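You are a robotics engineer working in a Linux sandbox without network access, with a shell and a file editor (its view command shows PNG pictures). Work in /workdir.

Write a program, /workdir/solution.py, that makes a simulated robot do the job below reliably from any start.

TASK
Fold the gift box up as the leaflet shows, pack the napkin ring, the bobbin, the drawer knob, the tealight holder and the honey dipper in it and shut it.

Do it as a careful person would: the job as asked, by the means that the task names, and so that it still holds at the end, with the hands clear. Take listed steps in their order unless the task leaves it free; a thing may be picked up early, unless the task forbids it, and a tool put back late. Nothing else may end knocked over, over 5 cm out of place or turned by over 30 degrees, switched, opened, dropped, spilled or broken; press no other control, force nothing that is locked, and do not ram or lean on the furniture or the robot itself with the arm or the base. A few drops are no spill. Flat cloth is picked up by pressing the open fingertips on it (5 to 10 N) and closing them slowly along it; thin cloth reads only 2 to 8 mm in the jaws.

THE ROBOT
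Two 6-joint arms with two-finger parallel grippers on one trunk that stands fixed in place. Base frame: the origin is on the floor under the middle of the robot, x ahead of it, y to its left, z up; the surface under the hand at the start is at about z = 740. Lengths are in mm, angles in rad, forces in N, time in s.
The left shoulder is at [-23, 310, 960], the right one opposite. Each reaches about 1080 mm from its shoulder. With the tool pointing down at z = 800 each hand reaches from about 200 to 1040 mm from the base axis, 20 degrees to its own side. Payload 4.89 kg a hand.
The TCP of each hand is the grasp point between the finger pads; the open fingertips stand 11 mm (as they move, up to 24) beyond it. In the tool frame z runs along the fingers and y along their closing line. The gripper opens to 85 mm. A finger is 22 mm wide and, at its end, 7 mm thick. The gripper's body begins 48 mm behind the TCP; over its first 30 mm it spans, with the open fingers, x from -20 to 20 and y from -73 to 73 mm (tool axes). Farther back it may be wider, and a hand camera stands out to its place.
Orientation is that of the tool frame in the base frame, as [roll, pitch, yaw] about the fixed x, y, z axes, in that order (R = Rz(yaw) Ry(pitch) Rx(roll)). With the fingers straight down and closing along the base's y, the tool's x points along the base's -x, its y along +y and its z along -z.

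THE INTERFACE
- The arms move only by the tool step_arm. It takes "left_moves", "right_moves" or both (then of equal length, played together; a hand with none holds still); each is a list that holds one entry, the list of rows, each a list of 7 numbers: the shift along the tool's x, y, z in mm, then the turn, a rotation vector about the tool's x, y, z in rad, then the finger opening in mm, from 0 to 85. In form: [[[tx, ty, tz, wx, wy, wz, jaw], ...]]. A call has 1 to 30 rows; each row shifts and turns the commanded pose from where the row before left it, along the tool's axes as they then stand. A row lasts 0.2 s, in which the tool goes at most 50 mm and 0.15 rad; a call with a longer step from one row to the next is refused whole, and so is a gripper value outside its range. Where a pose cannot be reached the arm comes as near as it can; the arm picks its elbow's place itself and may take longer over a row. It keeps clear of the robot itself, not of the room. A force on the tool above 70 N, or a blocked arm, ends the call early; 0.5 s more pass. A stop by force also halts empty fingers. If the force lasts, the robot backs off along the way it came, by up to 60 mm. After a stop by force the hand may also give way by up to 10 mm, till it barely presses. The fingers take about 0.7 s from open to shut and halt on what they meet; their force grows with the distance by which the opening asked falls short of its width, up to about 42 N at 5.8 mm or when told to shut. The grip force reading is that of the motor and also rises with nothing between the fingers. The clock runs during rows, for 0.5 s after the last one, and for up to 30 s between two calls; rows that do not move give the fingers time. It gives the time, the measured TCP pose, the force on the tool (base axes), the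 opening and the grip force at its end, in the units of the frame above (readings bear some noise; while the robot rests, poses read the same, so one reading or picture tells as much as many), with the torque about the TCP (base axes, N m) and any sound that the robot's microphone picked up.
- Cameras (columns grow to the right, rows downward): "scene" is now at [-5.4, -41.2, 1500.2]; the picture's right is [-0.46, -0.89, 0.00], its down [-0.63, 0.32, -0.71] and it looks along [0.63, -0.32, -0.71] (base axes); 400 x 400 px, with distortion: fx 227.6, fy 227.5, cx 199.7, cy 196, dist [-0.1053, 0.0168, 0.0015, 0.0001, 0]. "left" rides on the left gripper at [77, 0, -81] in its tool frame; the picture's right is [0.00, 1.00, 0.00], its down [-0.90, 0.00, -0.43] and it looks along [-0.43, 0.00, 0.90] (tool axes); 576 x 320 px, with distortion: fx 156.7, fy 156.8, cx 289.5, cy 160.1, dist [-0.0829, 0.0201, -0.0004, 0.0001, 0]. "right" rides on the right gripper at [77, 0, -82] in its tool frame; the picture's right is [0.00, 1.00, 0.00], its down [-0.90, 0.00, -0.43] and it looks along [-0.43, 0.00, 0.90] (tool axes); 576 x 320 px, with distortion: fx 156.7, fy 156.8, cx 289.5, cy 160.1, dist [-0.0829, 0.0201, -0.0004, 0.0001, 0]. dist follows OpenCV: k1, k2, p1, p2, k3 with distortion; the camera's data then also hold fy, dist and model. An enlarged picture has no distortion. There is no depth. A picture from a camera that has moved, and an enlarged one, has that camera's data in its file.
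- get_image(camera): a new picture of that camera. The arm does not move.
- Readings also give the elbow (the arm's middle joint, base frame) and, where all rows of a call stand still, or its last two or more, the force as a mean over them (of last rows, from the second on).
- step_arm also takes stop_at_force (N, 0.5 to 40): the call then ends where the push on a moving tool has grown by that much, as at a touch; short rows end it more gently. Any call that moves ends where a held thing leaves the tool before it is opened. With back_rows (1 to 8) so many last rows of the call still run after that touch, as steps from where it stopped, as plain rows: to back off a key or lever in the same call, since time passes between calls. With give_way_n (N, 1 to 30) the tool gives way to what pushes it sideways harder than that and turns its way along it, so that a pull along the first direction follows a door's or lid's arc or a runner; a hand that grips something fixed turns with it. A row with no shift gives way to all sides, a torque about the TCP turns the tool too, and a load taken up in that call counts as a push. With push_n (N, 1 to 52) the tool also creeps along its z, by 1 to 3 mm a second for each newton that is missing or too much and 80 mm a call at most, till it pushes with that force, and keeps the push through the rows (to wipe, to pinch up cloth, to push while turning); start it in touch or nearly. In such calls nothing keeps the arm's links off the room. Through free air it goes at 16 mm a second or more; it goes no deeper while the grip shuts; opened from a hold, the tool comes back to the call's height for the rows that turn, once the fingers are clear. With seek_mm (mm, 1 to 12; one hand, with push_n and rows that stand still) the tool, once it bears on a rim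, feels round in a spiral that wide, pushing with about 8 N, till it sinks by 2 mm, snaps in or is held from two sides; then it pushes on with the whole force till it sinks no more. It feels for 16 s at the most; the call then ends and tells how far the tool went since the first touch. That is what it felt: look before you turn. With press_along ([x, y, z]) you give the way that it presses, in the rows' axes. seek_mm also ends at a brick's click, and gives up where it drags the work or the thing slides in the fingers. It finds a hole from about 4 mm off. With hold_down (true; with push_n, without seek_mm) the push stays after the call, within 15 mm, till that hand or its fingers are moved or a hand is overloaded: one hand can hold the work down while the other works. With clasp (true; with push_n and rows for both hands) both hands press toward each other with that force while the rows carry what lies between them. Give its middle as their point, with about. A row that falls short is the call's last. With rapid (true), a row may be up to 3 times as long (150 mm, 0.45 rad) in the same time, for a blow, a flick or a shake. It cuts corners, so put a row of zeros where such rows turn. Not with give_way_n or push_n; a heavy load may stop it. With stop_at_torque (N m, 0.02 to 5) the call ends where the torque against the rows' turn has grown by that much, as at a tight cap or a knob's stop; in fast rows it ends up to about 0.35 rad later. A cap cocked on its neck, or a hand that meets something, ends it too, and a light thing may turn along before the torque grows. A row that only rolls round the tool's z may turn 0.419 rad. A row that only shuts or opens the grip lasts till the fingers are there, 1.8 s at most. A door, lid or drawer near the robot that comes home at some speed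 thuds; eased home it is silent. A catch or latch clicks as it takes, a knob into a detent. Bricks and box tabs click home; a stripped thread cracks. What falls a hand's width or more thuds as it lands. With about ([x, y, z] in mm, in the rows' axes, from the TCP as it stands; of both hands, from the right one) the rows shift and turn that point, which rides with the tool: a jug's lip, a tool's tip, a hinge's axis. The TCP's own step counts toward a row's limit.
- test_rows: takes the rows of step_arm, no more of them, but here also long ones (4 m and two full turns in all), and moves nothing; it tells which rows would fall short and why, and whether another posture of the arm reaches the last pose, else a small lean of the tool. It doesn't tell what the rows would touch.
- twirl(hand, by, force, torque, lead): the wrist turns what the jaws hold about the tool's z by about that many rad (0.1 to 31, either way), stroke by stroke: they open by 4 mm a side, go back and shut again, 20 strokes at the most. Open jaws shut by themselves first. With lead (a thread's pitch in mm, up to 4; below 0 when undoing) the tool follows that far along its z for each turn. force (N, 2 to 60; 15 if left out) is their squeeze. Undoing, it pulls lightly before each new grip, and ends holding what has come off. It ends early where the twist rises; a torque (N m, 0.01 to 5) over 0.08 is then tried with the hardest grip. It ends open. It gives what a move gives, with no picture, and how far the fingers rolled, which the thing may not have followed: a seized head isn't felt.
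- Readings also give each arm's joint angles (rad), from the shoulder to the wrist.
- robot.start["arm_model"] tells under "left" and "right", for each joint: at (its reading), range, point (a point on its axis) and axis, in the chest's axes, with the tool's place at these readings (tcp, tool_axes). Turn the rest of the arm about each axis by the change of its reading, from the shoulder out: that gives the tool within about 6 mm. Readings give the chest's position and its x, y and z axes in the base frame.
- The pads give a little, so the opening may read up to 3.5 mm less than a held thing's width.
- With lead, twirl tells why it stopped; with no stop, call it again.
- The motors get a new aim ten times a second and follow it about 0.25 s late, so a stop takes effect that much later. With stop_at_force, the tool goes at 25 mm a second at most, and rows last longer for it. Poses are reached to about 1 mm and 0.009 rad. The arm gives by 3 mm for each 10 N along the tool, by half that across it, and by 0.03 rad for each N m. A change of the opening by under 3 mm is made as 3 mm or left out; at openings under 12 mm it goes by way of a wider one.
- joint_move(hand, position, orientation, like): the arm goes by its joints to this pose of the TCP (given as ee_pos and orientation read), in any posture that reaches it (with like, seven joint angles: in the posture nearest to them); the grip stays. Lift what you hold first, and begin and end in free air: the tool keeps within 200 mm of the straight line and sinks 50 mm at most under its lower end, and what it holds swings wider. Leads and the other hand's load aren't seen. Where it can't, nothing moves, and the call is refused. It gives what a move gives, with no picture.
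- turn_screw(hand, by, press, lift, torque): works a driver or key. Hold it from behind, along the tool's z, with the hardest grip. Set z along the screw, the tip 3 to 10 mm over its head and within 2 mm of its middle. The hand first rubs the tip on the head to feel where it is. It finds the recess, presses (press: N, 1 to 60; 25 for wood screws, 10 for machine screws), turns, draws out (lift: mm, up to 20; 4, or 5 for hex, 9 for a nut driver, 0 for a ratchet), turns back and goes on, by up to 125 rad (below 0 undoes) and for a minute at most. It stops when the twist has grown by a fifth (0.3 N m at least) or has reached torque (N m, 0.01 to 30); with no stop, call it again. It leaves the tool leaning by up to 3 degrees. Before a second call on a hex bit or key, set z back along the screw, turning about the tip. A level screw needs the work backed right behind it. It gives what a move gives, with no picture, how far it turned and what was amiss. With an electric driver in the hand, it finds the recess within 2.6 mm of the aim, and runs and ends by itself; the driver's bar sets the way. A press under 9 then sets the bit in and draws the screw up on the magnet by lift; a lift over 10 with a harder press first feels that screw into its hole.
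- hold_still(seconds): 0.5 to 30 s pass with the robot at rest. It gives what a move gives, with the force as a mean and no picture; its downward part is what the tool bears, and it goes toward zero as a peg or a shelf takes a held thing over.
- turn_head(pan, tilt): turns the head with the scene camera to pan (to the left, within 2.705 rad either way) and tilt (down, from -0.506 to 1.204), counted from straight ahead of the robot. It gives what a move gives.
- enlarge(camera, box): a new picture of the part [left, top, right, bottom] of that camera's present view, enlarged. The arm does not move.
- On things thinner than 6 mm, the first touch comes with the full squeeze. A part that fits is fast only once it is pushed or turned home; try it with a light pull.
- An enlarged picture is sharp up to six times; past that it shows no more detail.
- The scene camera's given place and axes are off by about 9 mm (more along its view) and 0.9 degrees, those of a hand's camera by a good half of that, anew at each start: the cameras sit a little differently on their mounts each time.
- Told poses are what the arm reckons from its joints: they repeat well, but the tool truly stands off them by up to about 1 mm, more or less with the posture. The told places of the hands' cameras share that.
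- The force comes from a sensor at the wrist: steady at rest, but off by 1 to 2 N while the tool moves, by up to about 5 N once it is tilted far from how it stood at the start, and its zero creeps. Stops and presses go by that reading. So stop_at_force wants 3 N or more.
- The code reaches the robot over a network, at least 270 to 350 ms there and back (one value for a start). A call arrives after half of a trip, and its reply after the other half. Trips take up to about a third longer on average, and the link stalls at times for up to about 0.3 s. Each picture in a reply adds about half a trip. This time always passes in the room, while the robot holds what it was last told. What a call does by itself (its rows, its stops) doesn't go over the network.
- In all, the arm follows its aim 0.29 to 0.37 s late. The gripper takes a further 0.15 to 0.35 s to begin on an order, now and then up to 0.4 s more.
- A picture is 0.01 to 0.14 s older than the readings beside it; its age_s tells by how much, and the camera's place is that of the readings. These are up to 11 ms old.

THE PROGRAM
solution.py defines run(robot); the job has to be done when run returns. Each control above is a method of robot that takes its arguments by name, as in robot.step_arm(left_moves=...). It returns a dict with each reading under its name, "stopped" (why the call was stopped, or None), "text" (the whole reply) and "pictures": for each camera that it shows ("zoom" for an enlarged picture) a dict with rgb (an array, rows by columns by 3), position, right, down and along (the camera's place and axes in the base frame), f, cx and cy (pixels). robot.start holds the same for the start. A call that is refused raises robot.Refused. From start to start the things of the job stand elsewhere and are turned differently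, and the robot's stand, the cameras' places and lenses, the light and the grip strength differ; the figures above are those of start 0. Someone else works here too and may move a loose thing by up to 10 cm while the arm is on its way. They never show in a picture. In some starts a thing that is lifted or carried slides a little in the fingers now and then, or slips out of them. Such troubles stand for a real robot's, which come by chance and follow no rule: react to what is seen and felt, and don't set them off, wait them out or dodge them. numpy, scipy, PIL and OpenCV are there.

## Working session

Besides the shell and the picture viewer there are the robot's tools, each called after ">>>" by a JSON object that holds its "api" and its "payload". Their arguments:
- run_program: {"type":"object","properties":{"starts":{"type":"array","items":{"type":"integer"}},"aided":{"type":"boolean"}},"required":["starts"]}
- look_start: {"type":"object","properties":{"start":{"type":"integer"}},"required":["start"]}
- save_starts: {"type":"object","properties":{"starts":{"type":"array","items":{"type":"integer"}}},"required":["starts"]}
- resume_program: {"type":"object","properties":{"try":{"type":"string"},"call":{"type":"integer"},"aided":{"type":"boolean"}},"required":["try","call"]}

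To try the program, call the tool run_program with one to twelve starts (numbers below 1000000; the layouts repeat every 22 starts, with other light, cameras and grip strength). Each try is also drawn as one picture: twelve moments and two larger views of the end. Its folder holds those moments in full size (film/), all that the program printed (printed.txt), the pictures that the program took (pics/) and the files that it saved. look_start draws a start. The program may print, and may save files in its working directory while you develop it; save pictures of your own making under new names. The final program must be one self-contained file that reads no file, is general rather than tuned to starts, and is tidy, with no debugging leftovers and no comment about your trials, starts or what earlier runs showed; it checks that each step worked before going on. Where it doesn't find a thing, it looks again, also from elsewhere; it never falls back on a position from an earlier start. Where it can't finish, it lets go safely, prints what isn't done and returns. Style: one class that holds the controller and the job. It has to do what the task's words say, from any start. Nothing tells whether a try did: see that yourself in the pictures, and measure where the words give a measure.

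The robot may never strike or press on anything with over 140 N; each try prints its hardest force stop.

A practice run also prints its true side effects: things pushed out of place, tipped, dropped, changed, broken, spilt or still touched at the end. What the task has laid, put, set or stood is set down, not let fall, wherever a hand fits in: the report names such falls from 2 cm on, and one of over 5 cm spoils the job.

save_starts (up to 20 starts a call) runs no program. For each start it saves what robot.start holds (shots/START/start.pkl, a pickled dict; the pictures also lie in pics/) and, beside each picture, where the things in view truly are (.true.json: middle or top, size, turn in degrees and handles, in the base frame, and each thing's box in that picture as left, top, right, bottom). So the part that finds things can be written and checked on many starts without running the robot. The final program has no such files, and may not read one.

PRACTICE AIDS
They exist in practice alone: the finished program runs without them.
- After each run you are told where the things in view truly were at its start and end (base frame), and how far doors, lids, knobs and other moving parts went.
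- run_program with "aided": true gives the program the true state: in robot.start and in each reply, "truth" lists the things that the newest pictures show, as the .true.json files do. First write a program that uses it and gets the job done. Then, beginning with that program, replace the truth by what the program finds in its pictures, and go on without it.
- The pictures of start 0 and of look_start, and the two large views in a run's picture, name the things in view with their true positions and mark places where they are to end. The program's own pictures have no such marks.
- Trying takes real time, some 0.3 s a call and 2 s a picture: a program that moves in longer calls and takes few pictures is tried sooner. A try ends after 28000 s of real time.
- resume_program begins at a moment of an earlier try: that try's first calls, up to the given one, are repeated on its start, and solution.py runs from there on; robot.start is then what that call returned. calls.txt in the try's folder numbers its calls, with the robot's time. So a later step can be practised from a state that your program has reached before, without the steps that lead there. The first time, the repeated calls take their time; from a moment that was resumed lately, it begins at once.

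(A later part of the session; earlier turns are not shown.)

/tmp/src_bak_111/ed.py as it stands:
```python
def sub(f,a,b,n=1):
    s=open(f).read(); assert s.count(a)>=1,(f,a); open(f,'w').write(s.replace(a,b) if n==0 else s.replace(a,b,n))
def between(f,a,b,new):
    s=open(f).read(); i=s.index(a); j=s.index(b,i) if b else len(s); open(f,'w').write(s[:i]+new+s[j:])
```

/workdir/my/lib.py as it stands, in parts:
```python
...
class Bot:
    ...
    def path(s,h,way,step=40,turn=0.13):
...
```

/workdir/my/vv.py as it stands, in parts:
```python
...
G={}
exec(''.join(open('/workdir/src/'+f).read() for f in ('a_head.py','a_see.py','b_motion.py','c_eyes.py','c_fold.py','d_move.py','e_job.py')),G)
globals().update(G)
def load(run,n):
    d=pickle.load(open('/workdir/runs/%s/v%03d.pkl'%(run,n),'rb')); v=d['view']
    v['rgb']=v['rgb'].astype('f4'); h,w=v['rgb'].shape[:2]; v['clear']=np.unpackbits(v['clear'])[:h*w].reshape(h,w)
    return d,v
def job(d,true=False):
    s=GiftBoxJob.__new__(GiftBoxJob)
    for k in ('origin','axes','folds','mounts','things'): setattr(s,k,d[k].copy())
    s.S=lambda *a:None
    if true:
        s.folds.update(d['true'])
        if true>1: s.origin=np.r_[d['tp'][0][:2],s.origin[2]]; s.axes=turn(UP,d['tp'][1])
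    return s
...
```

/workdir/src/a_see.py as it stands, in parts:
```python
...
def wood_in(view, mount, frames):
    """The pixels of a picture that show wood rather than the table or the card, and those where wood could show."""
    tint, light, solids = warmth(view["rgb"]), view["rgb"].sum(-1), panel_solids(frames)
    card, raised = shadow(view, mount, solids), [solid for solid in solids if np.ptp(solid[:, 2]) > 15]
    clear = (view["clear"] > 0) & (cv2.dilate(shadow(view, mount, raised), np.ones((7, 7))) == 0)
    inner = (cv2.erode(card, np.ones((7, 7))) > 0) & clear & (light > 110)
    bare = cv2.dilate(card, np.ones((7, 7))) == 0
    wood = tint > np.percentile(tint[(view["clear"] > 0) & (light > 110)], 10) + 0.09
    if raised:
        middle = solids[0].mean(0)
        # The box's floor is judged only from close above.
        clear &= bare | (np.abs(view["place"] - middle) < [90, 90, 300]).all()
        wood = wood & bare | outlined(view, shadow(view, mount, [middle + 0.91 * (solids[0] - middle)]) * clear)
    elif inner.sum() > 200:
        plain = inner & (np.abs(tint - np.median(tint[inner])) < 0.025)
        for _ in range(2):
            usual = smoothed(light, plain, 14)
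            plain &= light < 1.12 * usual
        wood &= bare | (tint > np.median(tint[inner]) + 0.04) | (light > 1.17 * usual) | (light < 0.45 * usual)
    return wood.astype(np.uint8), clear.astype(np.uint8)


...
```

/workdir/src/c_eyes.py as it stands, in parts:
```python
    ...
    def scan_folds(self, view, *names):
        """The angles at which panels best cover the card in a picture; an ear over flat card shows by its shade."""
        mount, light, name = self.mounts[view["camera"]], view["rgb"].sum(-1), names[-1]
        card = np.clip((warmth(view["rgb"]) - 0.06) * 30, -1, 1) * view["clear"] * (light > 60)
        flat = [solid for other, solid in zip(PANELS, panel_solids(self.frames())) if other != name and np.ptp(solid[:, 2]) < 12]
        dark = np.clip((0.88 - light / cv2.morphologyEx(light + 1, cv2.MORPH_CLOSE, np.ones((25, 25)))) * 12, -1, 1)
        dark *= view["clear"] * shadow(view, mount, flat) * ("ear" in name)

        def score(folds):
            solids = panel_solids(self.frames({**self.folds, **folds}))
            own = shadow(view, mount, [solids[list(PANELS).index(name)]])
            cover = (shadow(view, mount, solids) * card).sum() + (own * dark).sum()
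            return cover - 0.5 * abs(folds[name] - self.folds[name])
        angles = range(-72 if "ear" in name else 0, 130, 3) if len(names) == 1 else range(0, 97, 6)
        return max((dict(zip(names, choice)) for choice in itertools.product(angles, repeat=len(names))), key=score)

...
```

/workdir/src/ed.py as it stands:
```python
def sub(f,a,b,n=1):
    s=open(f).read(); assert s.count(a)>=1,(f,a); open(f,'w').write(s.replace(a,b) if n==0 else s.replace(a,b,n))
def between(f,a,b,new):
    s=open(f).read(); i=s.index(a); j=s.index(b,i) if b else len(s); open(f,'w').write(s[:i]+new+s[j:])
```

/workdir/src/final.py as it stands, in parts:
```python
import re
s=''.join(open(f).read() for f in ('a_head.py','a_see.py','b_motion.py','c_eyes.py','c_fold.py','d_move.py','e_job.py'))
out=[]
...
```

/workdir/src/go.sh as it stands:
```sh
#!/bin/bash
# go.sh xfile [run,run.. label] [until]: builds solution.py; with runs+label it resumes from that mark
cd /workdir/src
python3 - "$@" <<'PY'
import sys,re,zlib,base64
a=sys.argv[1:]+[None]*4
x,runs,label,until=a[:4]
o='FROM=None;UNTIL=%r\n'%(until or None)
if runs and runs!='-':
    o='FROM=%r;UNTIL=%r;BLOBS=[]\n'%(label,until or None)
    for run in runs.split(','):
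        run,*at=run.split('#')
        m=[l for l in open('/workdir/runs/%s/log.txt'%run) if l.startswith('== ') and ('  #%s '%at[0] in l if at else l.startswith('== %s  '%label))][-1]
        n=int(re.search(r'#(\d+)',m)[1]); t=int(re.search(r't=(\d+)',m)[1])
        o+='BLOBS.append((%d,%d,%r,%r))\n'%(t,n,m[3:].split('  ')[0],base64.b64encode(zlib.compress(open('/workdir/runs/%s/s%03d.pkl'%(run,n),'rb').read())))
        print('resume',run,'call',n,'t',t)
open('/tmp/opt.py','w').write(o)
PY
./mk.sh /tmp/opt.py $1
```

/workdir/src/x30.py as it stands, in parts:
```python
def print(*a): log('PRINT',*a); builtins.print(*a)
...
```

```bash
cd /workdir; awk '/^== left front ear/,/^== right side/' runs/119_start800009/log.txt | cut -c1-190 | tail -62; cat src/c_fold.py | sed -n 1,130p
```

```text
   fit [538] ok [(175, 215)] [1.5 1.5 0.2] d[4.5 0.9] 0.1 | LBE 93(86) LS 91(77) LFE 90(-46)
things [] #540 1298.0 R [ -86.2 -144.3  257.5] F [ 0 -1  0] j85 d[4.5 0.9] 0.1 
things [] #542 1301.0 R [ -89.6 -348.4  219.1] F [ 0 -1  0] j85 d[4.4 0.9] 0.1 
things [] #544 1304.3 R [-100.1  -70.6  256.9] F [ 1 -1 -1] j85 d[4.5 0.8] 0.1 
things [] #546 1307.9 R [  23.8 -355.2  102.6] F [ 0 -2  1] j85 d[4.4 0.9] 0.1 
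things [] #548 1311.5 R [-130.8 -465.4  256.5] F [ 1 -1  0] j85 d[4.4 0.8] 0.1 
things [4.6] #550 1315.9 R [-79.4 164.  219.4] F [ 0 -2 -1] j85 d[4.5 0.8] 0.1 
things [4.9] #552 1319.9 R [  51.1 -136.8  166.6] F [ 0 -1 -1] j85 d[4.5 0.8] 0.1 
things [4.9] #554 1323.9 d[4.4 0.9] 0.1 
PRINT Trying again: not all the things are to be seen.
   fit [558] ok [(232, 238)] [1.7 1.7 0.3] d[ 1.7 -1.3] 0.3 BW 34(33)+-2.7 lid -3(-1)+-5.3 | LBE 93(86) LS 91(77) LFE 90(-46)
== bobbin  #558 t=1332 cpu=111
   fit [560] ok [(169, 172)] [1.8 1.9 0.2] d[ 4.7 -0.8] 0.1 | LBE 93(86) LS 91(77) LFE 90(-46)
things [0.5] #562 1337.5 R [ -86.  -146.2  257. ] F [ 0 -1  0] j85 d[ 4.8 -0.7] 0.1 
   found ('bobbin', array([ 1.4, -0. ]))
== drawer knob  #562 t=1338 cpu=112
TRAVELOFF left [ 0.5  1.1 -2. ] #563 1344.7 L [ 157.1 -389.5  105.1] F [ 1  0 -2] j58 d[ 4.6 -0.7] 0.2 
refind drawer knob inf [] #563 1344.7 L [ 157.1 -389.5  105.1] F [ 1  0 -2] j58 d[ 4.6 -0.7] 0.2 
   fit [565] ok [(172, 212)] [1.5 1.5 0.2] d[5.1 1. ] 0.2 | LBE 93(86) LS 91(77) LFE 90(-46)
things [0.3] #567 1352.9 R [ -56.2 -422.3  175.4] F [ 0 -2  0] j85 d[5.1 1. ] 0.1 
   found ('drawer', array([0.4, 3.4]))
refind drawer knob 0.0 [0.3] #568 1358.7 L [ 157.2 -388.1  106.3] F [1 1 0] j58 d[5. 1.] 0.2 
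lifted   #571 1366.3 L [ 157.4 -387.7  110.4] F [ 0  0 -2] j33 d[5. 1.] 0.2 
   fit [573, 574] ok [(142, 156), (301, 302)] [2.2 2.4 0.5] d[-0.9 -1.8] -0.3 | LBE 93(86) LS 91(77) LFE 90(-46)
down     #577 1377.1 L [ 40.1 -42.9  30.1] F [1 0 0] j33 d[5.1 1. ] 0.2 
TRAVELOFF right [1.  1.3 2.4] #579 1386.0 R [-17.9 -53.2 153.7] F [ 0 -2  0] j85 d[5.1 1. ] 0.2 
   fit [580] ok [(177, 215)] [1.5 1.5 0.2] d[5.1 1. ] 0.2 | LBE 93(86) LS 91(77) LFE 90(-46)
   fit [582] ok [(173, 214)] [1.5 1.5 0.2] d[5.  0.9] 0.2 | LBE 93(86) LS 91(77) LFE 90(-46)
things [] #584 1391.5 R [ -54.1 -104.7  256.7] F [1 0 0] j85 d[5.  0.8] 0.2 
things [] #586 1394.7 R [ -87.6 -348.6  218.1] F [ 1 -1  0] j85 d[4.9 0.8] 0.1 
things [] #588 1397.8 R [-99.9 -71.1 256.8] F [ 1 -2  0] j85 d[5.  0.8] 0.2 
things [] #590 1401.3 R [  25.7 -354.3  101.4] F [ 1 -2  0] j85 d[4.9 0.8] 0.1 
TRAVELOFF right [ 0.9 -1.1 -2.2] #591 1404.8 R [-128.6 -465.9  254.9] F [ 0 -1  0] j85 d[4.8 0.8] 0.1 
things [] #592 1404.8 R [-128.6 -465.9  254.9] F [ 0 -1  0] j85 d[4.8 0.8] 0.1 
TRAVELOFF right [0.5 0.6 2.8] #593 1409.3 R [-79.  164.6 222.4] F [ 0 -2  0] j85 d[4.9 0.7] 0.1 
things [4.2] #594 1409.3 R [-79.  164.6 222.4] F [ 0 -2  0] j85 d[4.9 0.7] 0.1 
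TRAVELOFF left [-1.3 -1.5  0.4] #595 1413.1 R [  51.4 -136.9  167. ] F [ 0 -1  0] j85 d[5.  0.8] 0.2 
things [4.3] #596 1413.1 R [  51.4 -136.9  167. ] F [ 0 -1  0] j85 d[5.  0.8] 0.2 
things [4.3] #598 1416.9 d[4.9 0.8] 0.1 
PRINT Trying again: not all the things are to be seen.
   fit [602] ok [(231, 238)] [1.7 1.7 0.3] d[ 1.3 -1.3] 0.3 BW 34(33)+-2.7 lid -3(-1)+-5.4 | LBE 93(86) LS 91(77) LFE 90(-46)
== drawer knob  #602 t=1425 cpu=123
   fit [604] ok [(174, 177)] [2.  2.  0.2] d[ 4.7 -1.5] 0.2 | LBE 93(86) LS 91(77) LFE 90(-46)
things [0.3] #606 1430.5 R [ -54.8 -106.7  257. ] F [ 1 -1  0] j85 d[ 4.8 -1.4] 0.1 
   found ('drawer', array([2.5, 2. ]))
== shut  #606 t=1430 cpu=124
   fit [608] ok [(135, 139)] [1.8 1.8 0.2] d[ 4.8 -0.9] -0.0 | LBE 93(86) LS 91(77) LFE 90(-46)
   fit [610] ok [(287, 300)] [1.8 1.6 0.3] d[ 1.4 -2.2] 0.6 BW 33(33)+-2.3 lid -2(-1)+-3.3 | LBE 93(86) LS 91(77) LFE 90(-46)
shut ('left', (90, 0), 4, 12.702133941916696) #610 1435.9 d[ 1.4 -2.2] 0.6 
   fit [612, 613] ok [(173, 209), (529, 530)] [1.3 1.4 0.2] d[0.1 0.2] -0.1 | LBE 93(86) LS 91(77) LFE 90(-46)
over     #618 1455.4 L [ 1.8 79.2 64.5] F [1 2 2] j82 R [  -9.  -134.6  160. ] F [ 1 -2 -1] j0 d[ 1.2 -4.4] 0.3 lid=65 LBE=107 BW=91 RBE=112
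tucked   #619 1459.1 L [ 1.5 79.4 64.3] F [0 2 0] j80 R [ -7.6 -99.   98.1] F [ 1 -5  0] j0 d[-0.6  1.4] -0.5 lid=69 flap=115 RBE=105
in 4.1   #620 1462.2 L [ 1.9 75.8 45.9] F [-1  3 11] j82 R [ -11.5 -112.1   69.9] F [ 0 -4 -1] j0 d[-0.6  1.5] -0.5 lid=82 LBE=112 flap=96 RBE=115
left     #621 1465.0 L [ 1.5 75.7 42.5] F [0 0 4] j81 R [ -9.4 -75.1 124.7] F [ 0 -3  0] j0 d[-0.7  1.4] -0.5 lid=87 flap=93 RBE=103
home     #622 1468.2 L [ 1.6 75.4 41. ] F [1 0 0] j80 R [ -9.3 -74.8  73.4] F [ 0 -1  2] j0 d[-0.6  1.3] -0.5 lid=90 flap=91 RBE=99
up       #623 1470.5 L [  1.7  74.5 101.2] F [ 1  0 -1] j80 R [ -9.5 -74.9 132.8] F [ 0 -2 -1] j0 d[-0.6 -0.1] -0.4 lid=92 LBE=89 BW=88 flap=87 RBE=89
   fit [626] ok [(369, 378)] [1.6 1.6 0.2] d[-0.6 -0. ] -0.0 BW 87(88)+-1.4 lid 93(92)+-1.4 flap 86(87)+-8.0 | RBE 82(89) LFE 90(-68)
   fit [626] ok [(371, 380)] [1.6 1.6 0.2] d[-0.6 -0.1] -0.0 BW 87(88)+-1.4 lid 92(92)+-1.4 flap 87(87)+-8.0 | RBE 82(89) LFE 90(-68)
TRAVELOFF right [ 0.1  0.4 -2.4] #629 1484.1 d[-0.8  0.2] -0.1 LW=95 LS=89 LFE=-68
PRINT The box is folded, packed and shut.
== end  #629 t=1484 cpu=125
final    #630 1484.1 d[-0.8  0.2] -0.1 LW=95 lid=92 LBE=89 BW=88 flap=87 RW=97 RBE=89 LS=89 RS=89 LFE=-68 FW=89 WT=90 IW=89 RFE=90

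    # ----- folding -----

    def prise(self, hand, crease, width, axes, push, top=45):
        """Lifts a flat panel by friction on its edge, so that it stays a little way up; returns its crease as felt."""
        point, out, _ = crease
        at = functools.partial(beside, crease, axes)
        self.stroke(hand, (40, at(width + 7, 12)), (8, at(width + 7, 3)))
        inland = self.overhang(point + width * out) < -5
        on_table = inland and self.stroke(hand, (1.5, at(width + 7, -7)), stop_at_force=3)
        floor = self.pose(hand)[0][2] - TIP - point[2] - 1.2 if on_table else -0.8
        self.S('floor %.1f' % floor)
        for _ in range(4):
            short = push / 3
            self.stroke(hand, (10, at(width + 6, floor)), (4, at(width - short, floor)))
            short += np.clip((push - self.force(hand) @ out) / 1.7, -5, 8)
            self.stroke(hand, (3, at(width - short, floor)))
            self.S('push')
            if self.force(hand) @ out < 0.25 * push:    # it is up already and has given way
                return crease
            error = (self.pose(hand)[0] - crease[0]) @ out - 9 - width
            crease, short = (crease[0] + error * out, out, UP), short + error
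            at = functools.partial(beside, crease, axes)
            self.stroke(hand, (20, *[at((width - short) * cos(a), floor + (width - 0.7 * short) * sin(a))
                                     for a in (4, 10, 17, 25, 0.76 * top, top)]))
            self.S('t45')
            lifted = self.force(hand) @ out > 0.25 * push
            self.stroke(hand, (12, at(0.75 * width, 0.6 * width), at(width + 4, 0.3 * width), at(width + 4, 1)))
            self.S('rest')
            if lifted:
                return crease
        raise Trouble("a panel could not be lifted off the table")

    def overhang(self, point):
        """How far a place stands out over the table's front edge."""
        normal, offset = self.edge
        return offset - normal @ (self.origin + self.axes @ point)

    def fold_panel(self, name, top, dwell):
        """Raises a side, a wing or the flap and folds it over to the angle top, from where it springs back."""
        width, push, spots = (48.1, 23, BASE_SPOTS) if "side" in name else (40.3, 28, LID_SPOTS)
        radius, sweeps = width - 11, [{**self.lid_held_flat(), name: angle} for angle in (self.folds[name], 90, 140)]
        creases = [crease_of(name, along=along) for along in (0, -35, 35)]
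        hanging = [crease for crease in creases if self.overhang(crease[0] + width * crease[1]) > 22]
        if hanging:
            def from_below(option):
                crease, axes = option
                start = touching(crease[0] + crease[1] * (width + 16) - 14 * UP, axes, UP - crease[1])
                return [self.clear_of(start), start, *pushing(crease, radius, (60, top - 15), axes)]
            options = [(crease, leaning(heading_of(crease[1]) + swing, 35, spin))
                       for crease, swing, spin in itertools.product(hanging, (0, 30, -30), (180, 0, 90, -90))]
            hand, (crease, axes) = self.set_up(from_below, options, spots, 45, sweeps)
            start = from_below((crease, axes))[1]
            legs = [(35, start), (10, shifted(start, -24 * crease[1])), (8, *pushing(crease, radius, range(0, 90, 11), axes))]
        else:
            def from_above(option):
                start = beside(*option, width + 7, 0)
                return [self.clear_of(start), start, *pushing(option[0], radius, (90, top), option[1])]
            options = [(crease, tool_axes(-UP, x=way * crease[1])) for crease in creases for way in (1, -1)]
            hand, (crease, axes) = self.set_up(from_above, options, spots, 48, sweeps)
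            if self.folds[name] < 30:
                crease = self.prise(hand, crease, width * cos(self.folds[name]), axes, push)
            at = functools.partial(beside, crease, axes)
            legs = [(30, at(width + 4, 1)), (6, *[at(width * cos(a) - 5, width * (sin(a) - 0.3)) for a in (19, 28, 37, 46, 55)]),
                    (8, at(0.3 * width, 0.85 * radius))]
        self.stroke(hand, *legs, (8, *pushing(crease, radius, [*range(90, top, 11), top], axes)))
        self.S('top')
        if dwell:
            self.call("hold_still", seconds=dwell)
        back = pushing(crease, radius, range(top - 20, 50, -20), axes)
        self.stroke(hand, (16, *back), (30, hover(back[-1], 90)))
        self.S('back')
        self.inspect({name: 0.53 * top, **{ear: -42 for ear in PANELS if PANELS[ear][0] == name}}, crease_of(name)[0][1])

    def press_base(self):
        """Brings the base back to the table when it has stayed rocked up."""
        options = list(itertools.product(range(0, 360, 30), (0, 15, 30), (0, 90, -90, 180)))
        ends = [touching(np.array([0, 20, 12]), leaning(*angles)) for angles in options]
        hand, index = self.choose([[hover(end, 190), end] for end in ends], [tilt / 5 for _, tilt, _ in options])
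        self.travel({hand: hover(ends[index], 190), OTHER[hand]: self.resting(OTHER[hand])})
        self.stroke(hand, (30, hover(ends[index], 85)))
        self.lower(hand, ends[index])
        self.S('base pressed')
        self.stroke(hand, (30, hover(ends[index], 190)))

    def fold_ear(self, name, top):
        """Leans the side out so that its ear clears the card below, creases the ear and sets the side square."""
        point, out, _ = crease_of(name)
        corner, inward = np.sign(point) * [96.5, 98, 0], -np.sign(point) * X
        first = int(min(self.folds[name], 0)) - 20

        def swung(option, angle):
            normal = cos(angle) * inward - sin(angle) * out
            lean, high = np.interp(angle, [0, 100, 150], [12, 20, 0]), np.interp(angle, [0, 120], [8, 18])
            slant = turn(Y, -option[1] * np.interp(angle, [100, 150], [1, 0.5]))
            axes = slant @ tool_axes(sin(lean) * normal - cos(lean) * UP, x=option[0] * inward)
            return pushing((corner + high * UP, out, inward), 42, [angle], axes)[0]

        def poses(option):
            axes = turn(Y, -option[1] / 2) @ tool_axes(-UP, x=option[0] * inward)
            inside = touching(corner - 70 * out + 22 * inward + 30 * UP + option[1] / 8 * X, axes, -inward)
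            return [hover(inside), inside, *[swung(option, a) for a in (first, 45, 90, 130, top)]]
        spots = [(x, -np.sign(point[1]) * y) for x in (-40, 0, 40) for y in (0, 35, 70)]
        options = list(itertools.product((1, -1), (0, 12, 22)))    # which way round, and the slant toward the robot
        hand, way = self.set_up(poses, options, spots, 35, [{}, {name: 90}, {name: 140}], lambda option: option[1] / 2.5)
        inside, outside = poses(way)[1:3]
        self.stroke(hand, (30, inside), (7, shifted(inside, -26 * inward)), (20, inside),
                    (45, hover(inside), hover(outside)), (12, outside),
                    (14, *[swung(way, a) for a in (*range(first + 15, top, 18), top)]))
        self.S('top')
        back = [swung(way, a) for a in np.linspace(top - 20, 0.55 * top - 25, 4)]
        away = touching(corner - 28 * out - 20 * inward + 34 * UP, inside[1], inward)
        self.stroke(hand, (20, *back), (45, hover(back[-1]), hover(away)), (35, away),
                    (7, shifted(away, 20.5 * inward)), (20, away), (45, hover(away)))
        self.S('off')
        self.inspect({name: 0.55 * top, PANELS[name][0]: 90}, 0)

    def fold_front_wall(self):
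        """Stands the front wall up, rolls its inner wall down over the ears and clicks its tabs home."""
        crease, flat = crease_of("front wall"), self.folds["wall top"] < 25

        def poses(option):
            axes = tool_axes(-UP, x=option[0] * Y)
            raising = [beside(crease, axes, *place) for place in ((108, 75), (108, 0), (0, 85), (-40, 35), (50, 115))]
            rolling = [astride(crease, option[1], *place, 40, 85) for place in ((52, 80), (48, 30), (34, 23))]
            turning = between(raising[-1], rolling[:1], 100)[2::3]
            tucking = [rolled(crease, option[1], 70), nipping(crease, option[1], 11, 18, -19)]
            return (raising + turning) * flat + rolling + tucking
        hand, (first, way) = self.set_up(poses, list(itertools.product((1, -1), repeat=2)), REAR_SPOTS, 42)
        if flat:
```

```bash
cd /workdir; sed -n 80,150p runs/119_start800009/log.txt | cut -c1-175
```

```text
plan left 0 spot [-50.  70.] az 140 tilt 25 room 24 cpu 0.8
TRAVELOFF left [-2.8 -0.9 -0.8] #151 344.7 L [159.8  -0.9 108. ] F [0 0 0] j0 R [-49.4  68.4 112. ] F [ 0 -1  2] j0 d[-0.3 -1.1] -0.0 
   fit [152, 153] ok [(180, 197), (207, 211)] [1.3 1.4 0.1] d[-0.7  0.1] -0.0 |
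held     #155 352.5 L [159.1  -0.3 108.9] F [0 0 0] j0 hold30 d[ 0.1 -1.2] -0.1 
floor -2.4 #157 357.4 L [163.1   0.7  24.1] F [0 0 0] j0 hold46 d[ 1.2 -0.8] -0.0 
push     #159 360.6 L [155.1  -0.2  24.9] F [22 -2  0] j0 hold48 d[ 0.8 -0.6] -0.3 
t45      #160 362.8 L [142.3  -0.6  57.2] F [17 -2  7] j0 hold47 d[ 0.2 -0.4] -0.6 RS=44
rest     #161 364.9 L [160.9   0.6  26.1] F [0 0 0] j0 hold48 d[ 0.2 -0.4] -0.6 RS=18
top      #162 370.8 L [75.8  0.4 43.1] F [23  6 25] j0 hold47 d[ 0.9 -0.4] -1.0 RBE=-44 RS=152 RFE=-44
back     #164 384.5 L [130.5   0.  114. ] F [ 0  0 -1] j0 hold46 d[ 0.5 -0.9] -1.2 RS=96
ADRIFT right [ -0.   -1.1 -29.2] #164 386.1 L [131.6  -0.1 112.9] F [0 0 0] j0 R [-47.9  68.5  82.9] F [-1 -1  0] j0 d[ 0.5 -0.9] -1.2 
   fit [167] ok [(343, 362)] [1.5 1.5 0.2] d[-0.9 -0.3] 0.0 RBE -45(-45)+-1.5 RFE -45(-45)+-0.8 RS 97(96)+-0.7 |
   fit [167] ok [(343, 362)] [1.5 1.5 0.2] d[-0.9 -0.2] 0.0 RBE -45(-45)+-1.5 RFE -45(-45)+-0.8 RS 97(96)+-0.7 |
== left side  #167 t=390 cpu=34
plan right 10 spot [-20.  70.] az 40 tilt 25 room 24 cpu 1.6
   fit [169, 170] ok [(191, 218), (263, 270)] [1.4 1.3 0.2] d[-2.  -0.1] 0.1 |
held     #172 402.8 hold40 R [-183.4    0.4  109.4] F [ 0 -2  1] j0 d[-0.5 -0.4] 0.0 
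top      #174 411.5 hold45 R [-71.5  -1.5  40.5] F [-20 -11  18] j0 d[6.6 0.8] 0.8 LBE=-47 LS=153 LFE=-47
back     #176 426.4 hold46 R [-139.9   -0.5  114.4] F [ 0 -1  1] j0 d[6.6 0.8] 0.9 LBE=-43 LS=95 LFE=-43
ADRIFT left [ -6.5  -1.5 -17.5] #176 428.1 L [-18.4  71.   92.2] F [ 0 -1  0] j0 R [-139.3   -0.7  113.7] F [ 0 -1  1] j0 d[6.6 0.8] 0.9 
   fit [179] ok [(414, 439)] [1.5 1.5 0.1] d[-1.  -0.3] 0.0 LBE -42(-43)+-1.0 LS 95(95)+-0.5 LFE -42(-43)+-5.1 |
   fit [179] ok [(416, 451)] [1.5 1.5 0.1] d[-0.9 -0.4] 0.1 LBE -43(-43)+-1.0 LS 95(95)+-0.5 LFE 96(-43)+-8.0 |
   WRONG {'left front ear': (96, -42.9)}
== right front ear  #179 t=432 cpu=36
plan left 0 spot [-40.  35.] az 120 tilt 35 room 24 cpu 0.6
TRAVELOFF right [ 1.7 -2.5 -0.6] #180 439.9 d[-1.3 -0.6] -0.1 
TRAVELOFF right [-2.4  2.4 -2.4] #182 447.9 L [ 64.6 -28.3  98. ] F [0 0 0] j0 R [-43.4  40.2 109.6] F [-1 -2  2] j0 d[-0.9 -0.4] 0.0 
   fit [183, 184] ok [(178, 197), (212, 217)] [1.3 1.3 0.2] d[-1.  -0.5] 0.0 | LFE 96(-43)
held     #186 455.5 L [ 63.8 -28.4  98.6] F [0 0 0] j0 hold28 d[-0.6 -0.4] -0.1 
top      #188 465.4 L [ 60.5 -71.7  40.3] F [-1 -1  1] j0 hold35 d[-0.  -0.4] -0.2 RS=85 RFE=144
off      #189 470.5 L [127.4 -69.8  97.4] F [-1 -1  0] j0 hold34 d[ 0.4 -0.2] -0.2 RS=88 RFE=75
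ADRIFT right [  0.5  -0.7 -20.2] #189 472.1 L [128.4 -70.5  96.4] F [0 0 0] j0 R [-39.6  37.5  91.7] F [ 0 -1  2] j0 d[ 0.4 -0.2] -0.2 
   fit [192] ok [(319, 333)] [1.5 1.5 0.1] d[-0.6 -0.7] 0.0 RFE 76(75)+-3.5 RS 90(88)+-0.8 | LFE 96(-43)
   fit [192] ok [(327, 339)] [1.5 1.5 0.1] d[-0.7 -0.7] 0.0 RFE 75(75)+-3.4 RS 90(88)+-0.8 | LFE 96(-43)
== left front ear  #192 t=476 cpu=39
== right back ear  #192 t=476 cpu=39
plan left 3 spot [-40. -35.] az 180 tilt 25 room 24 cpu 0.6
   fit [194, 195] ok [(247, 277), (314, 361)] [1.3 1.2 0.1] d[-0.3 -0.4] -0.2 | LFE 96(-43)
held     #197 488.1 L [63.3 28.4 98.5] F [0 0 0] j0 hold29 d[-0.4 -0.9] 0.0 
top      #199 498.2 L [69.8 65.7 40.5] F [-1  0  0] j0 hold34 d[ 0.  -1.1] -0.1 RBE=157 RS=85
off      #200 503.3 L [126.8  69.8  96.9] F [-1 -1  0] j0 hold34 d[ 0.2 -1.2] -0.1 RBE=81 RS=90
ADRIFT right [  0.8  -0.3 -21.1] #200 504.9 L [127.6  69.5  96.8] F [-1  0  0] j0 R [-38.7 -35.3  90.1] F [-1 -1  0] j0 d[ 0.2 -1.2] -0.1 
   fit [203] ok [(328, 356)] [1.5 1.4 0.1] d[-0.9 -0.6] -0.1 RBE 82(81)+-2.5 RS 91(90)+-1.1 | LFE 96(-43)
   fit [203] ok [(327, 355)] [1.5 1.4 0.1] d[-0.9 -0.6] -0.1 RBE 82(81)+-2.4 RS 91(90)+-1.1 | LFE 96(-43)
== left back ear  #203 t=508 cpu=40
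plan left 0 spot [ 40. -70.] az 220 tilt 45 room 19 cpu 0.9
   fit [205, 206] ok [(131, 135), (342, 386)] [1.3 1.4 0.2] d[-0.8 -0.7] -0.0 | LFE 96(-43)
held     #208 520.5 L [-64.1  27.7  98.5] F [0 0 1] j0 hold26 d[-0.7 -0.3] -0.1 
top      #210 530.7 L [-71.8  64.9  41.1] F [1 0 1] j0 hold34 d[-0.3 -0. ] -0.1 LBE=160 LS=84
off      #211 535.8 L [-128.1   69.6   98.2] F [ 0 -1  0] j0 hold35 d[-0.3 -0. ] -0.1 LBE=86 LS=89
ADRIFT right [  2.1   1.6 -22.3] #211 537.4 L [-127.2   69.3   97.8] F [ 0  0 -1] j0 R [ 33.4 -76.5  84.3] F [-1 -2  0] j0 d[-0.3 -0. ] -0.1 
   fit [215] ok [(283, 292)] [1.5 1.5 0.2] d[ 0.1 -0.4] 0.1 LBE 89(86)+-8.0 LS 91(89)+-0.7 | LFE 96(-43)
   fit [215] ok [(283, 292)] [1.5 1.5 0.2] d[ 0.1 -0.4] 0.1 LBE 93(86)+-8.0 LS 91(89)+-0.7 | LFE 96(-43)
== front wall  #215 t=543 cpu=42
plan left 1 spot [-40.  20.] az 180 tilt 35 room 12 cpu 0.9
   fit [217, 218] ok [(242, 273), (163, 163)] [1.3 1.3 0.1] d[-0.8 -0.5] -0.1 | LBE 93(86) LFE 96(-43)
held     #220 555.9 L [   0.2 -221.5   99.5] F [0 0 0] j0 hold30 d[ 0.4 -0.9] 0.1 
floor -2.6 #222 559.7 L [   0.4 -220.9   23.9] F [ 0 -1  1] j0 hold41 d[ 0.8 -1.1] -0.0 
push     #224 563.0 L [   0.5 -212.    24.4] F [  3 -20  -1] j0 hold40 d[1.5 1. ] -0.0 
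t45      #225 565.3 L [   0.4 -200.2   56.7] F [  2 -15   6] j0 hold40 d[1.7 1.2] 0.0 WT=17 IW=25
rest     #226 568.2 L [   0.4 -218.2   25.2] F [0 0 1] j0 hold40 d[1.7 1.2] 0.0 WT=2 IW=8
up       #227 575.1 L [   0.6 -116.9  113.4] F [ 1 -3  1] j0 hold41 d[1.7 1.3] 0.1 FW=75 WT=12 IW=18 RFE=87
near     #228 577.9 L [  0.5 -91.3  83.2] F [-2 -6  7] j0 hold41 d[1.9 1.4] -0.1 LS=84 LFE=-70 FW=93 WT=47 IW=20 RFE=122
over     #229 582.5 L [  0.7 -74.4  78.3] F [0 0 5] j0 hold41 d[2.1 1.5] -0.1 LS=79 RS=85 LFE=-46 FW=87 WT=69 RFE=93
back     #230 583.8 L [  0.8 -75.1  77.7] F [0 0 4] j0 hold41 d[2.1 1.5] -0.1 WT=71
down     #231 586.9 L [  1.5 -77.1  59.3] F [-2 15 19] j0 hold40 d[2.2 1.4] -0.2 RS=90 LFE=-48 WT=98 IW=60 RFE=90 tab [24.5  3.6]
off      #233 595.2 L [   0.8 -163.5  139.7] F [0 0 0] j0 hold41 d[2.6 0.8] -0.2 FW=49 WT=56 IW=33 RFE=87
on       #234 602.2 L [  0.9 -94.7  75.2] F [-1 -3  2] j55 hold41 d[2.7 0.9] -0.2 FW=88 RFE=90
   ! 606.8 stopped in row 14 (left hand): the held thing left the tool; the commanded pose is now the measured one
rolled   #236 608.1 L [  0.3 -86.4  46.9] F [ 1 -2  3] j33 hold40 d[2.7 0.9] -0.2 FW=90 WT=95 IW=50 tab [34.3  8.9]
nipped   #238 613.4 L [  0.5 -92.   48.3] F [-1  1  7] j19 hold41 d[2.7 0.9] -0.2 LS=77 WT=72 IW=98 RFE=92 tab [14.9  3.3]
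```

```bash
cd /workdir; python3 my/vv.py t 119_start800009 179 215 378 409; sed -n 1,60p src/a_head.py
```

```text
"""Folds a mailer box from its flat blank, packs five wooden things in it and shuts it.

Lengths are in mm. The box's frame has its origin under the middle of the base, x toward the right
side (away from the robot), y toward the lid and z up. A pose is (TCP, tool axes, opening).
"""
import collections
import contextlib
import functools
import itertools
import re

import cv2
import numpy as np
from scipy.optimize import linear_sum_assignment
from scipy.spatial.transform import Rotation

HANDS = ("left", "right")
OTHER = {"left": "right", "right": "left"}
SIDE = {"left": -1, "right": 1}
X, Y, UP = np.eye(3)
JOINT_LOW = np.array([-2.967, -1.658, 0.035, -1.152, 0.3, -3.054])
JOINT_HIGH = np.array([2.967, 1.955, 2.77, 4.765, 2.85, 3.054])
TIP = 23.8      # from the TCP to the end of the shut fingers
CARD = 3.0
TABLE = 740.0
CAMERA, SIGHT = np.array([77, 0, -81]), np.array([-0.1, 0, 0.995])    # a hand's camera and the middle of its clear view
FRAMING = {"left": [60, 0, 516, 253], "right": [60, 0, 516, 253], "scene": [20, 20, 380, 380]}
# Each hand's views of the flat blank: where along it, from how far, which way, and the way of the picture's width.
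SURVEY = ((90, 400, (0, 0, -1), (0, 1, 0)), (-120, 330, (0, 0, -1), (0, -1, 0)), (100, 230, (0.5, 0, -1), (0, -1, 0)))
# Where to look for the things: from the workplace inward and along the table's edge.
SEARCH = ((100, -330), (0, 0), (300, -330), (0, -450), (0, 330), (250, 0), (-100, -330))


def mirrored(outline):
    return [(-x, y) for x, y in outline]


def symmetric(half):
    return half + mirrored(half)[::-1]


# The blank: for each panel its parent, a point of its crease, the way it lies from there, and its outline.
FRONT_EAR = [(100.2, -98), (100.2, -158.3), (132.6, -158.3), (142.7, -139), (142.7, -98)]
BACK_EAR = [(100.2, 98), (100.2, 154), (132.6, 154), (142.7, 134.5), (142.7, 98)]
WALL = [(96.5, -98), (144.6, -98), (144.6, 98), (96.5, 98)]
WING = [(92, 156), (107, 162.5), (121, 177), (132.2, 199.5), (132.2, 321.5), (92, 336.5)]
PANELS = {
    "base": (None, (0, 101.7), (0, -1), symmetric([(96.5, -101.7), (96.5, 101.7)])),
    "right side": ("base", (96.5, 0), (1, 0), WALL),
    "left side": ("base", (-96.5, 0), (-1, 0), mirrored(WALL)),
    "right front ear": ("right side", (120, -98), (0, -1), FRONT_EAR),
    "left front ear": ("left side", (-120, -98), (0, -1), mirrored(FRONT_EAR)),
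    "right back ear": ("right side", (120, 98), (0, 1), BACK_EAR),
    "left back ear": ("left side", (-120, 98), (0, 1), mirrored(BACK_EAR)),
    "front wall": ("base", (0, -101.7), (0, -1), symmetric([(96.5, -101.7), (96.5, -149.5)])),
    "wall top": ("front wall", (0, -149.5), (0, -1), symmetric([(93.5, -149.5), (93.5, -156.2)])),
    "inner wall": ("wall top", (0, -156.2), (0, -1), symmetric([(93.5, -156.2), (91.4, -202.8)])),
    "back wall": ("base", (0, 101.7), (0, 1), symmetric([(96.5, 101.7), (96.5, 149.6)])),
    "lid": ("back wall", (0, 149.6), (0, 1), symmetric([(92, 149.6), (92, 342.6)])),
    "right lid wing": ("lid", (92, 250), (1, 0), WING),
```

View /workdir/my/a.png

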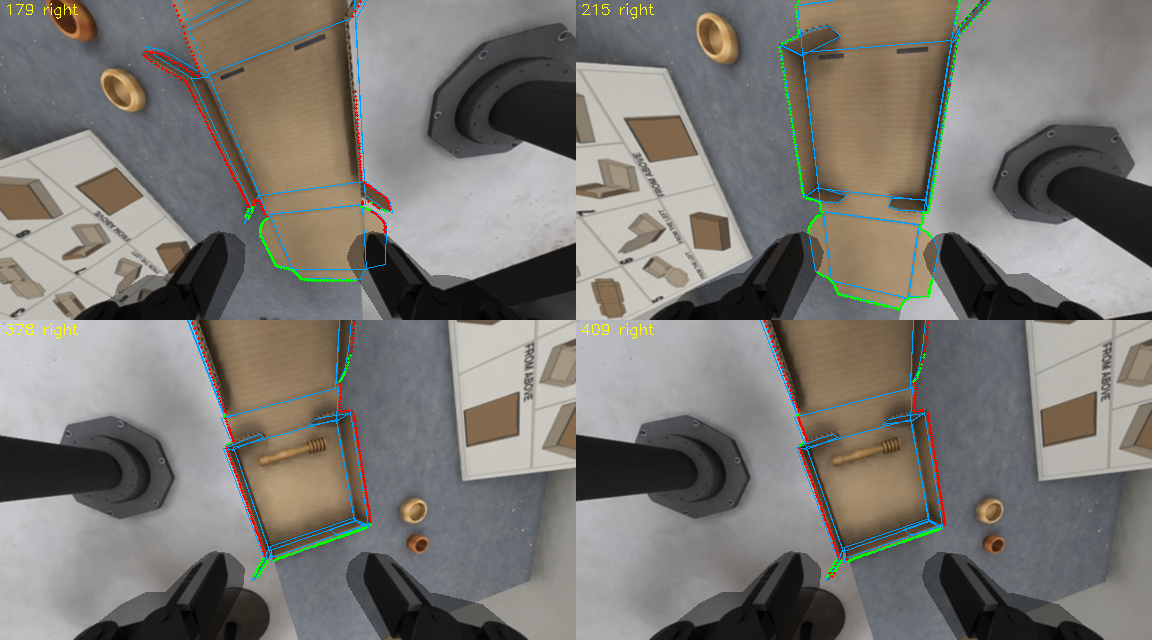

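```bash
cd /workdir/src; PYTHONPATH=. python3 - <<'E'
from ed import *
sub('c_eyes.py','''        angles = range(-72 if "ear" in name else 0, 130, 3) if len(names) == 1 else range(0, 97, 6)
''','''        angles = range(0, 130, 3) if len(names) == 1 else range(0, 97, 6)
        if "ear" in name:    # one that is not creased yet cannot stand inward
            angles = range(-72, 130 if self.folds[name] > 0 else 1, 3)
''')
sub('c_eyes.py',"< [90, 90, 300]","< [90, 90, 300]") if False else None
E
grep -n "scan_folds" *.py | grep -v "^x"; ./go.sh x30.py; python3 - <<'E'
import sys; sys.path.insert(0,'/workdir/my')
from vv import *
for n in (378,409,540,580,582):
    d,v=load('119_start800009',n); s=job(d)
    print(n, v['place']-s.origin, (v['place']-s.origin)@s.axes)
E
```

```text
c_eyes.py:135:            if view and self.rocked and self.scan_folds(view, "base")["base"] > 0.5 * self.slope():
c_eyes.py:154:            self.folds.update(self.scan_folds(view, *["back wall"] * (name == "lid"), name))
c_eyes.py:162:    def scan_folds(self, view, *names):
378 [-87.72696966 -15.36726701 354.7       ] [-71.10367325  53.6324692  354.7       ]
409 [-84.48972541 -12.78162434 353.        ] [-67.10226967  52.90717367 353.        ]
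540 [  31.43196135 -110.31602445  355.8       ] [-59.11941548 -98.29795603 355.8       ]
580 [ -46.14149898 -122.54793254  197.        ] [-121.01535794  -50.02316303  197.        ]
582 [ -44.93848252 -124.65975648  193.6       ] [-121.68714218  -52.4572352   193.6       ]
```

```bash
cd /workdir/src; PYTHONPATH=. python3 - <<'E'
from ed import *
sub('a_see.py',"< [90, 90, 300]","< [130, 130, 300]")
E
./go.sh x30.py
```

```text
(no output)
```

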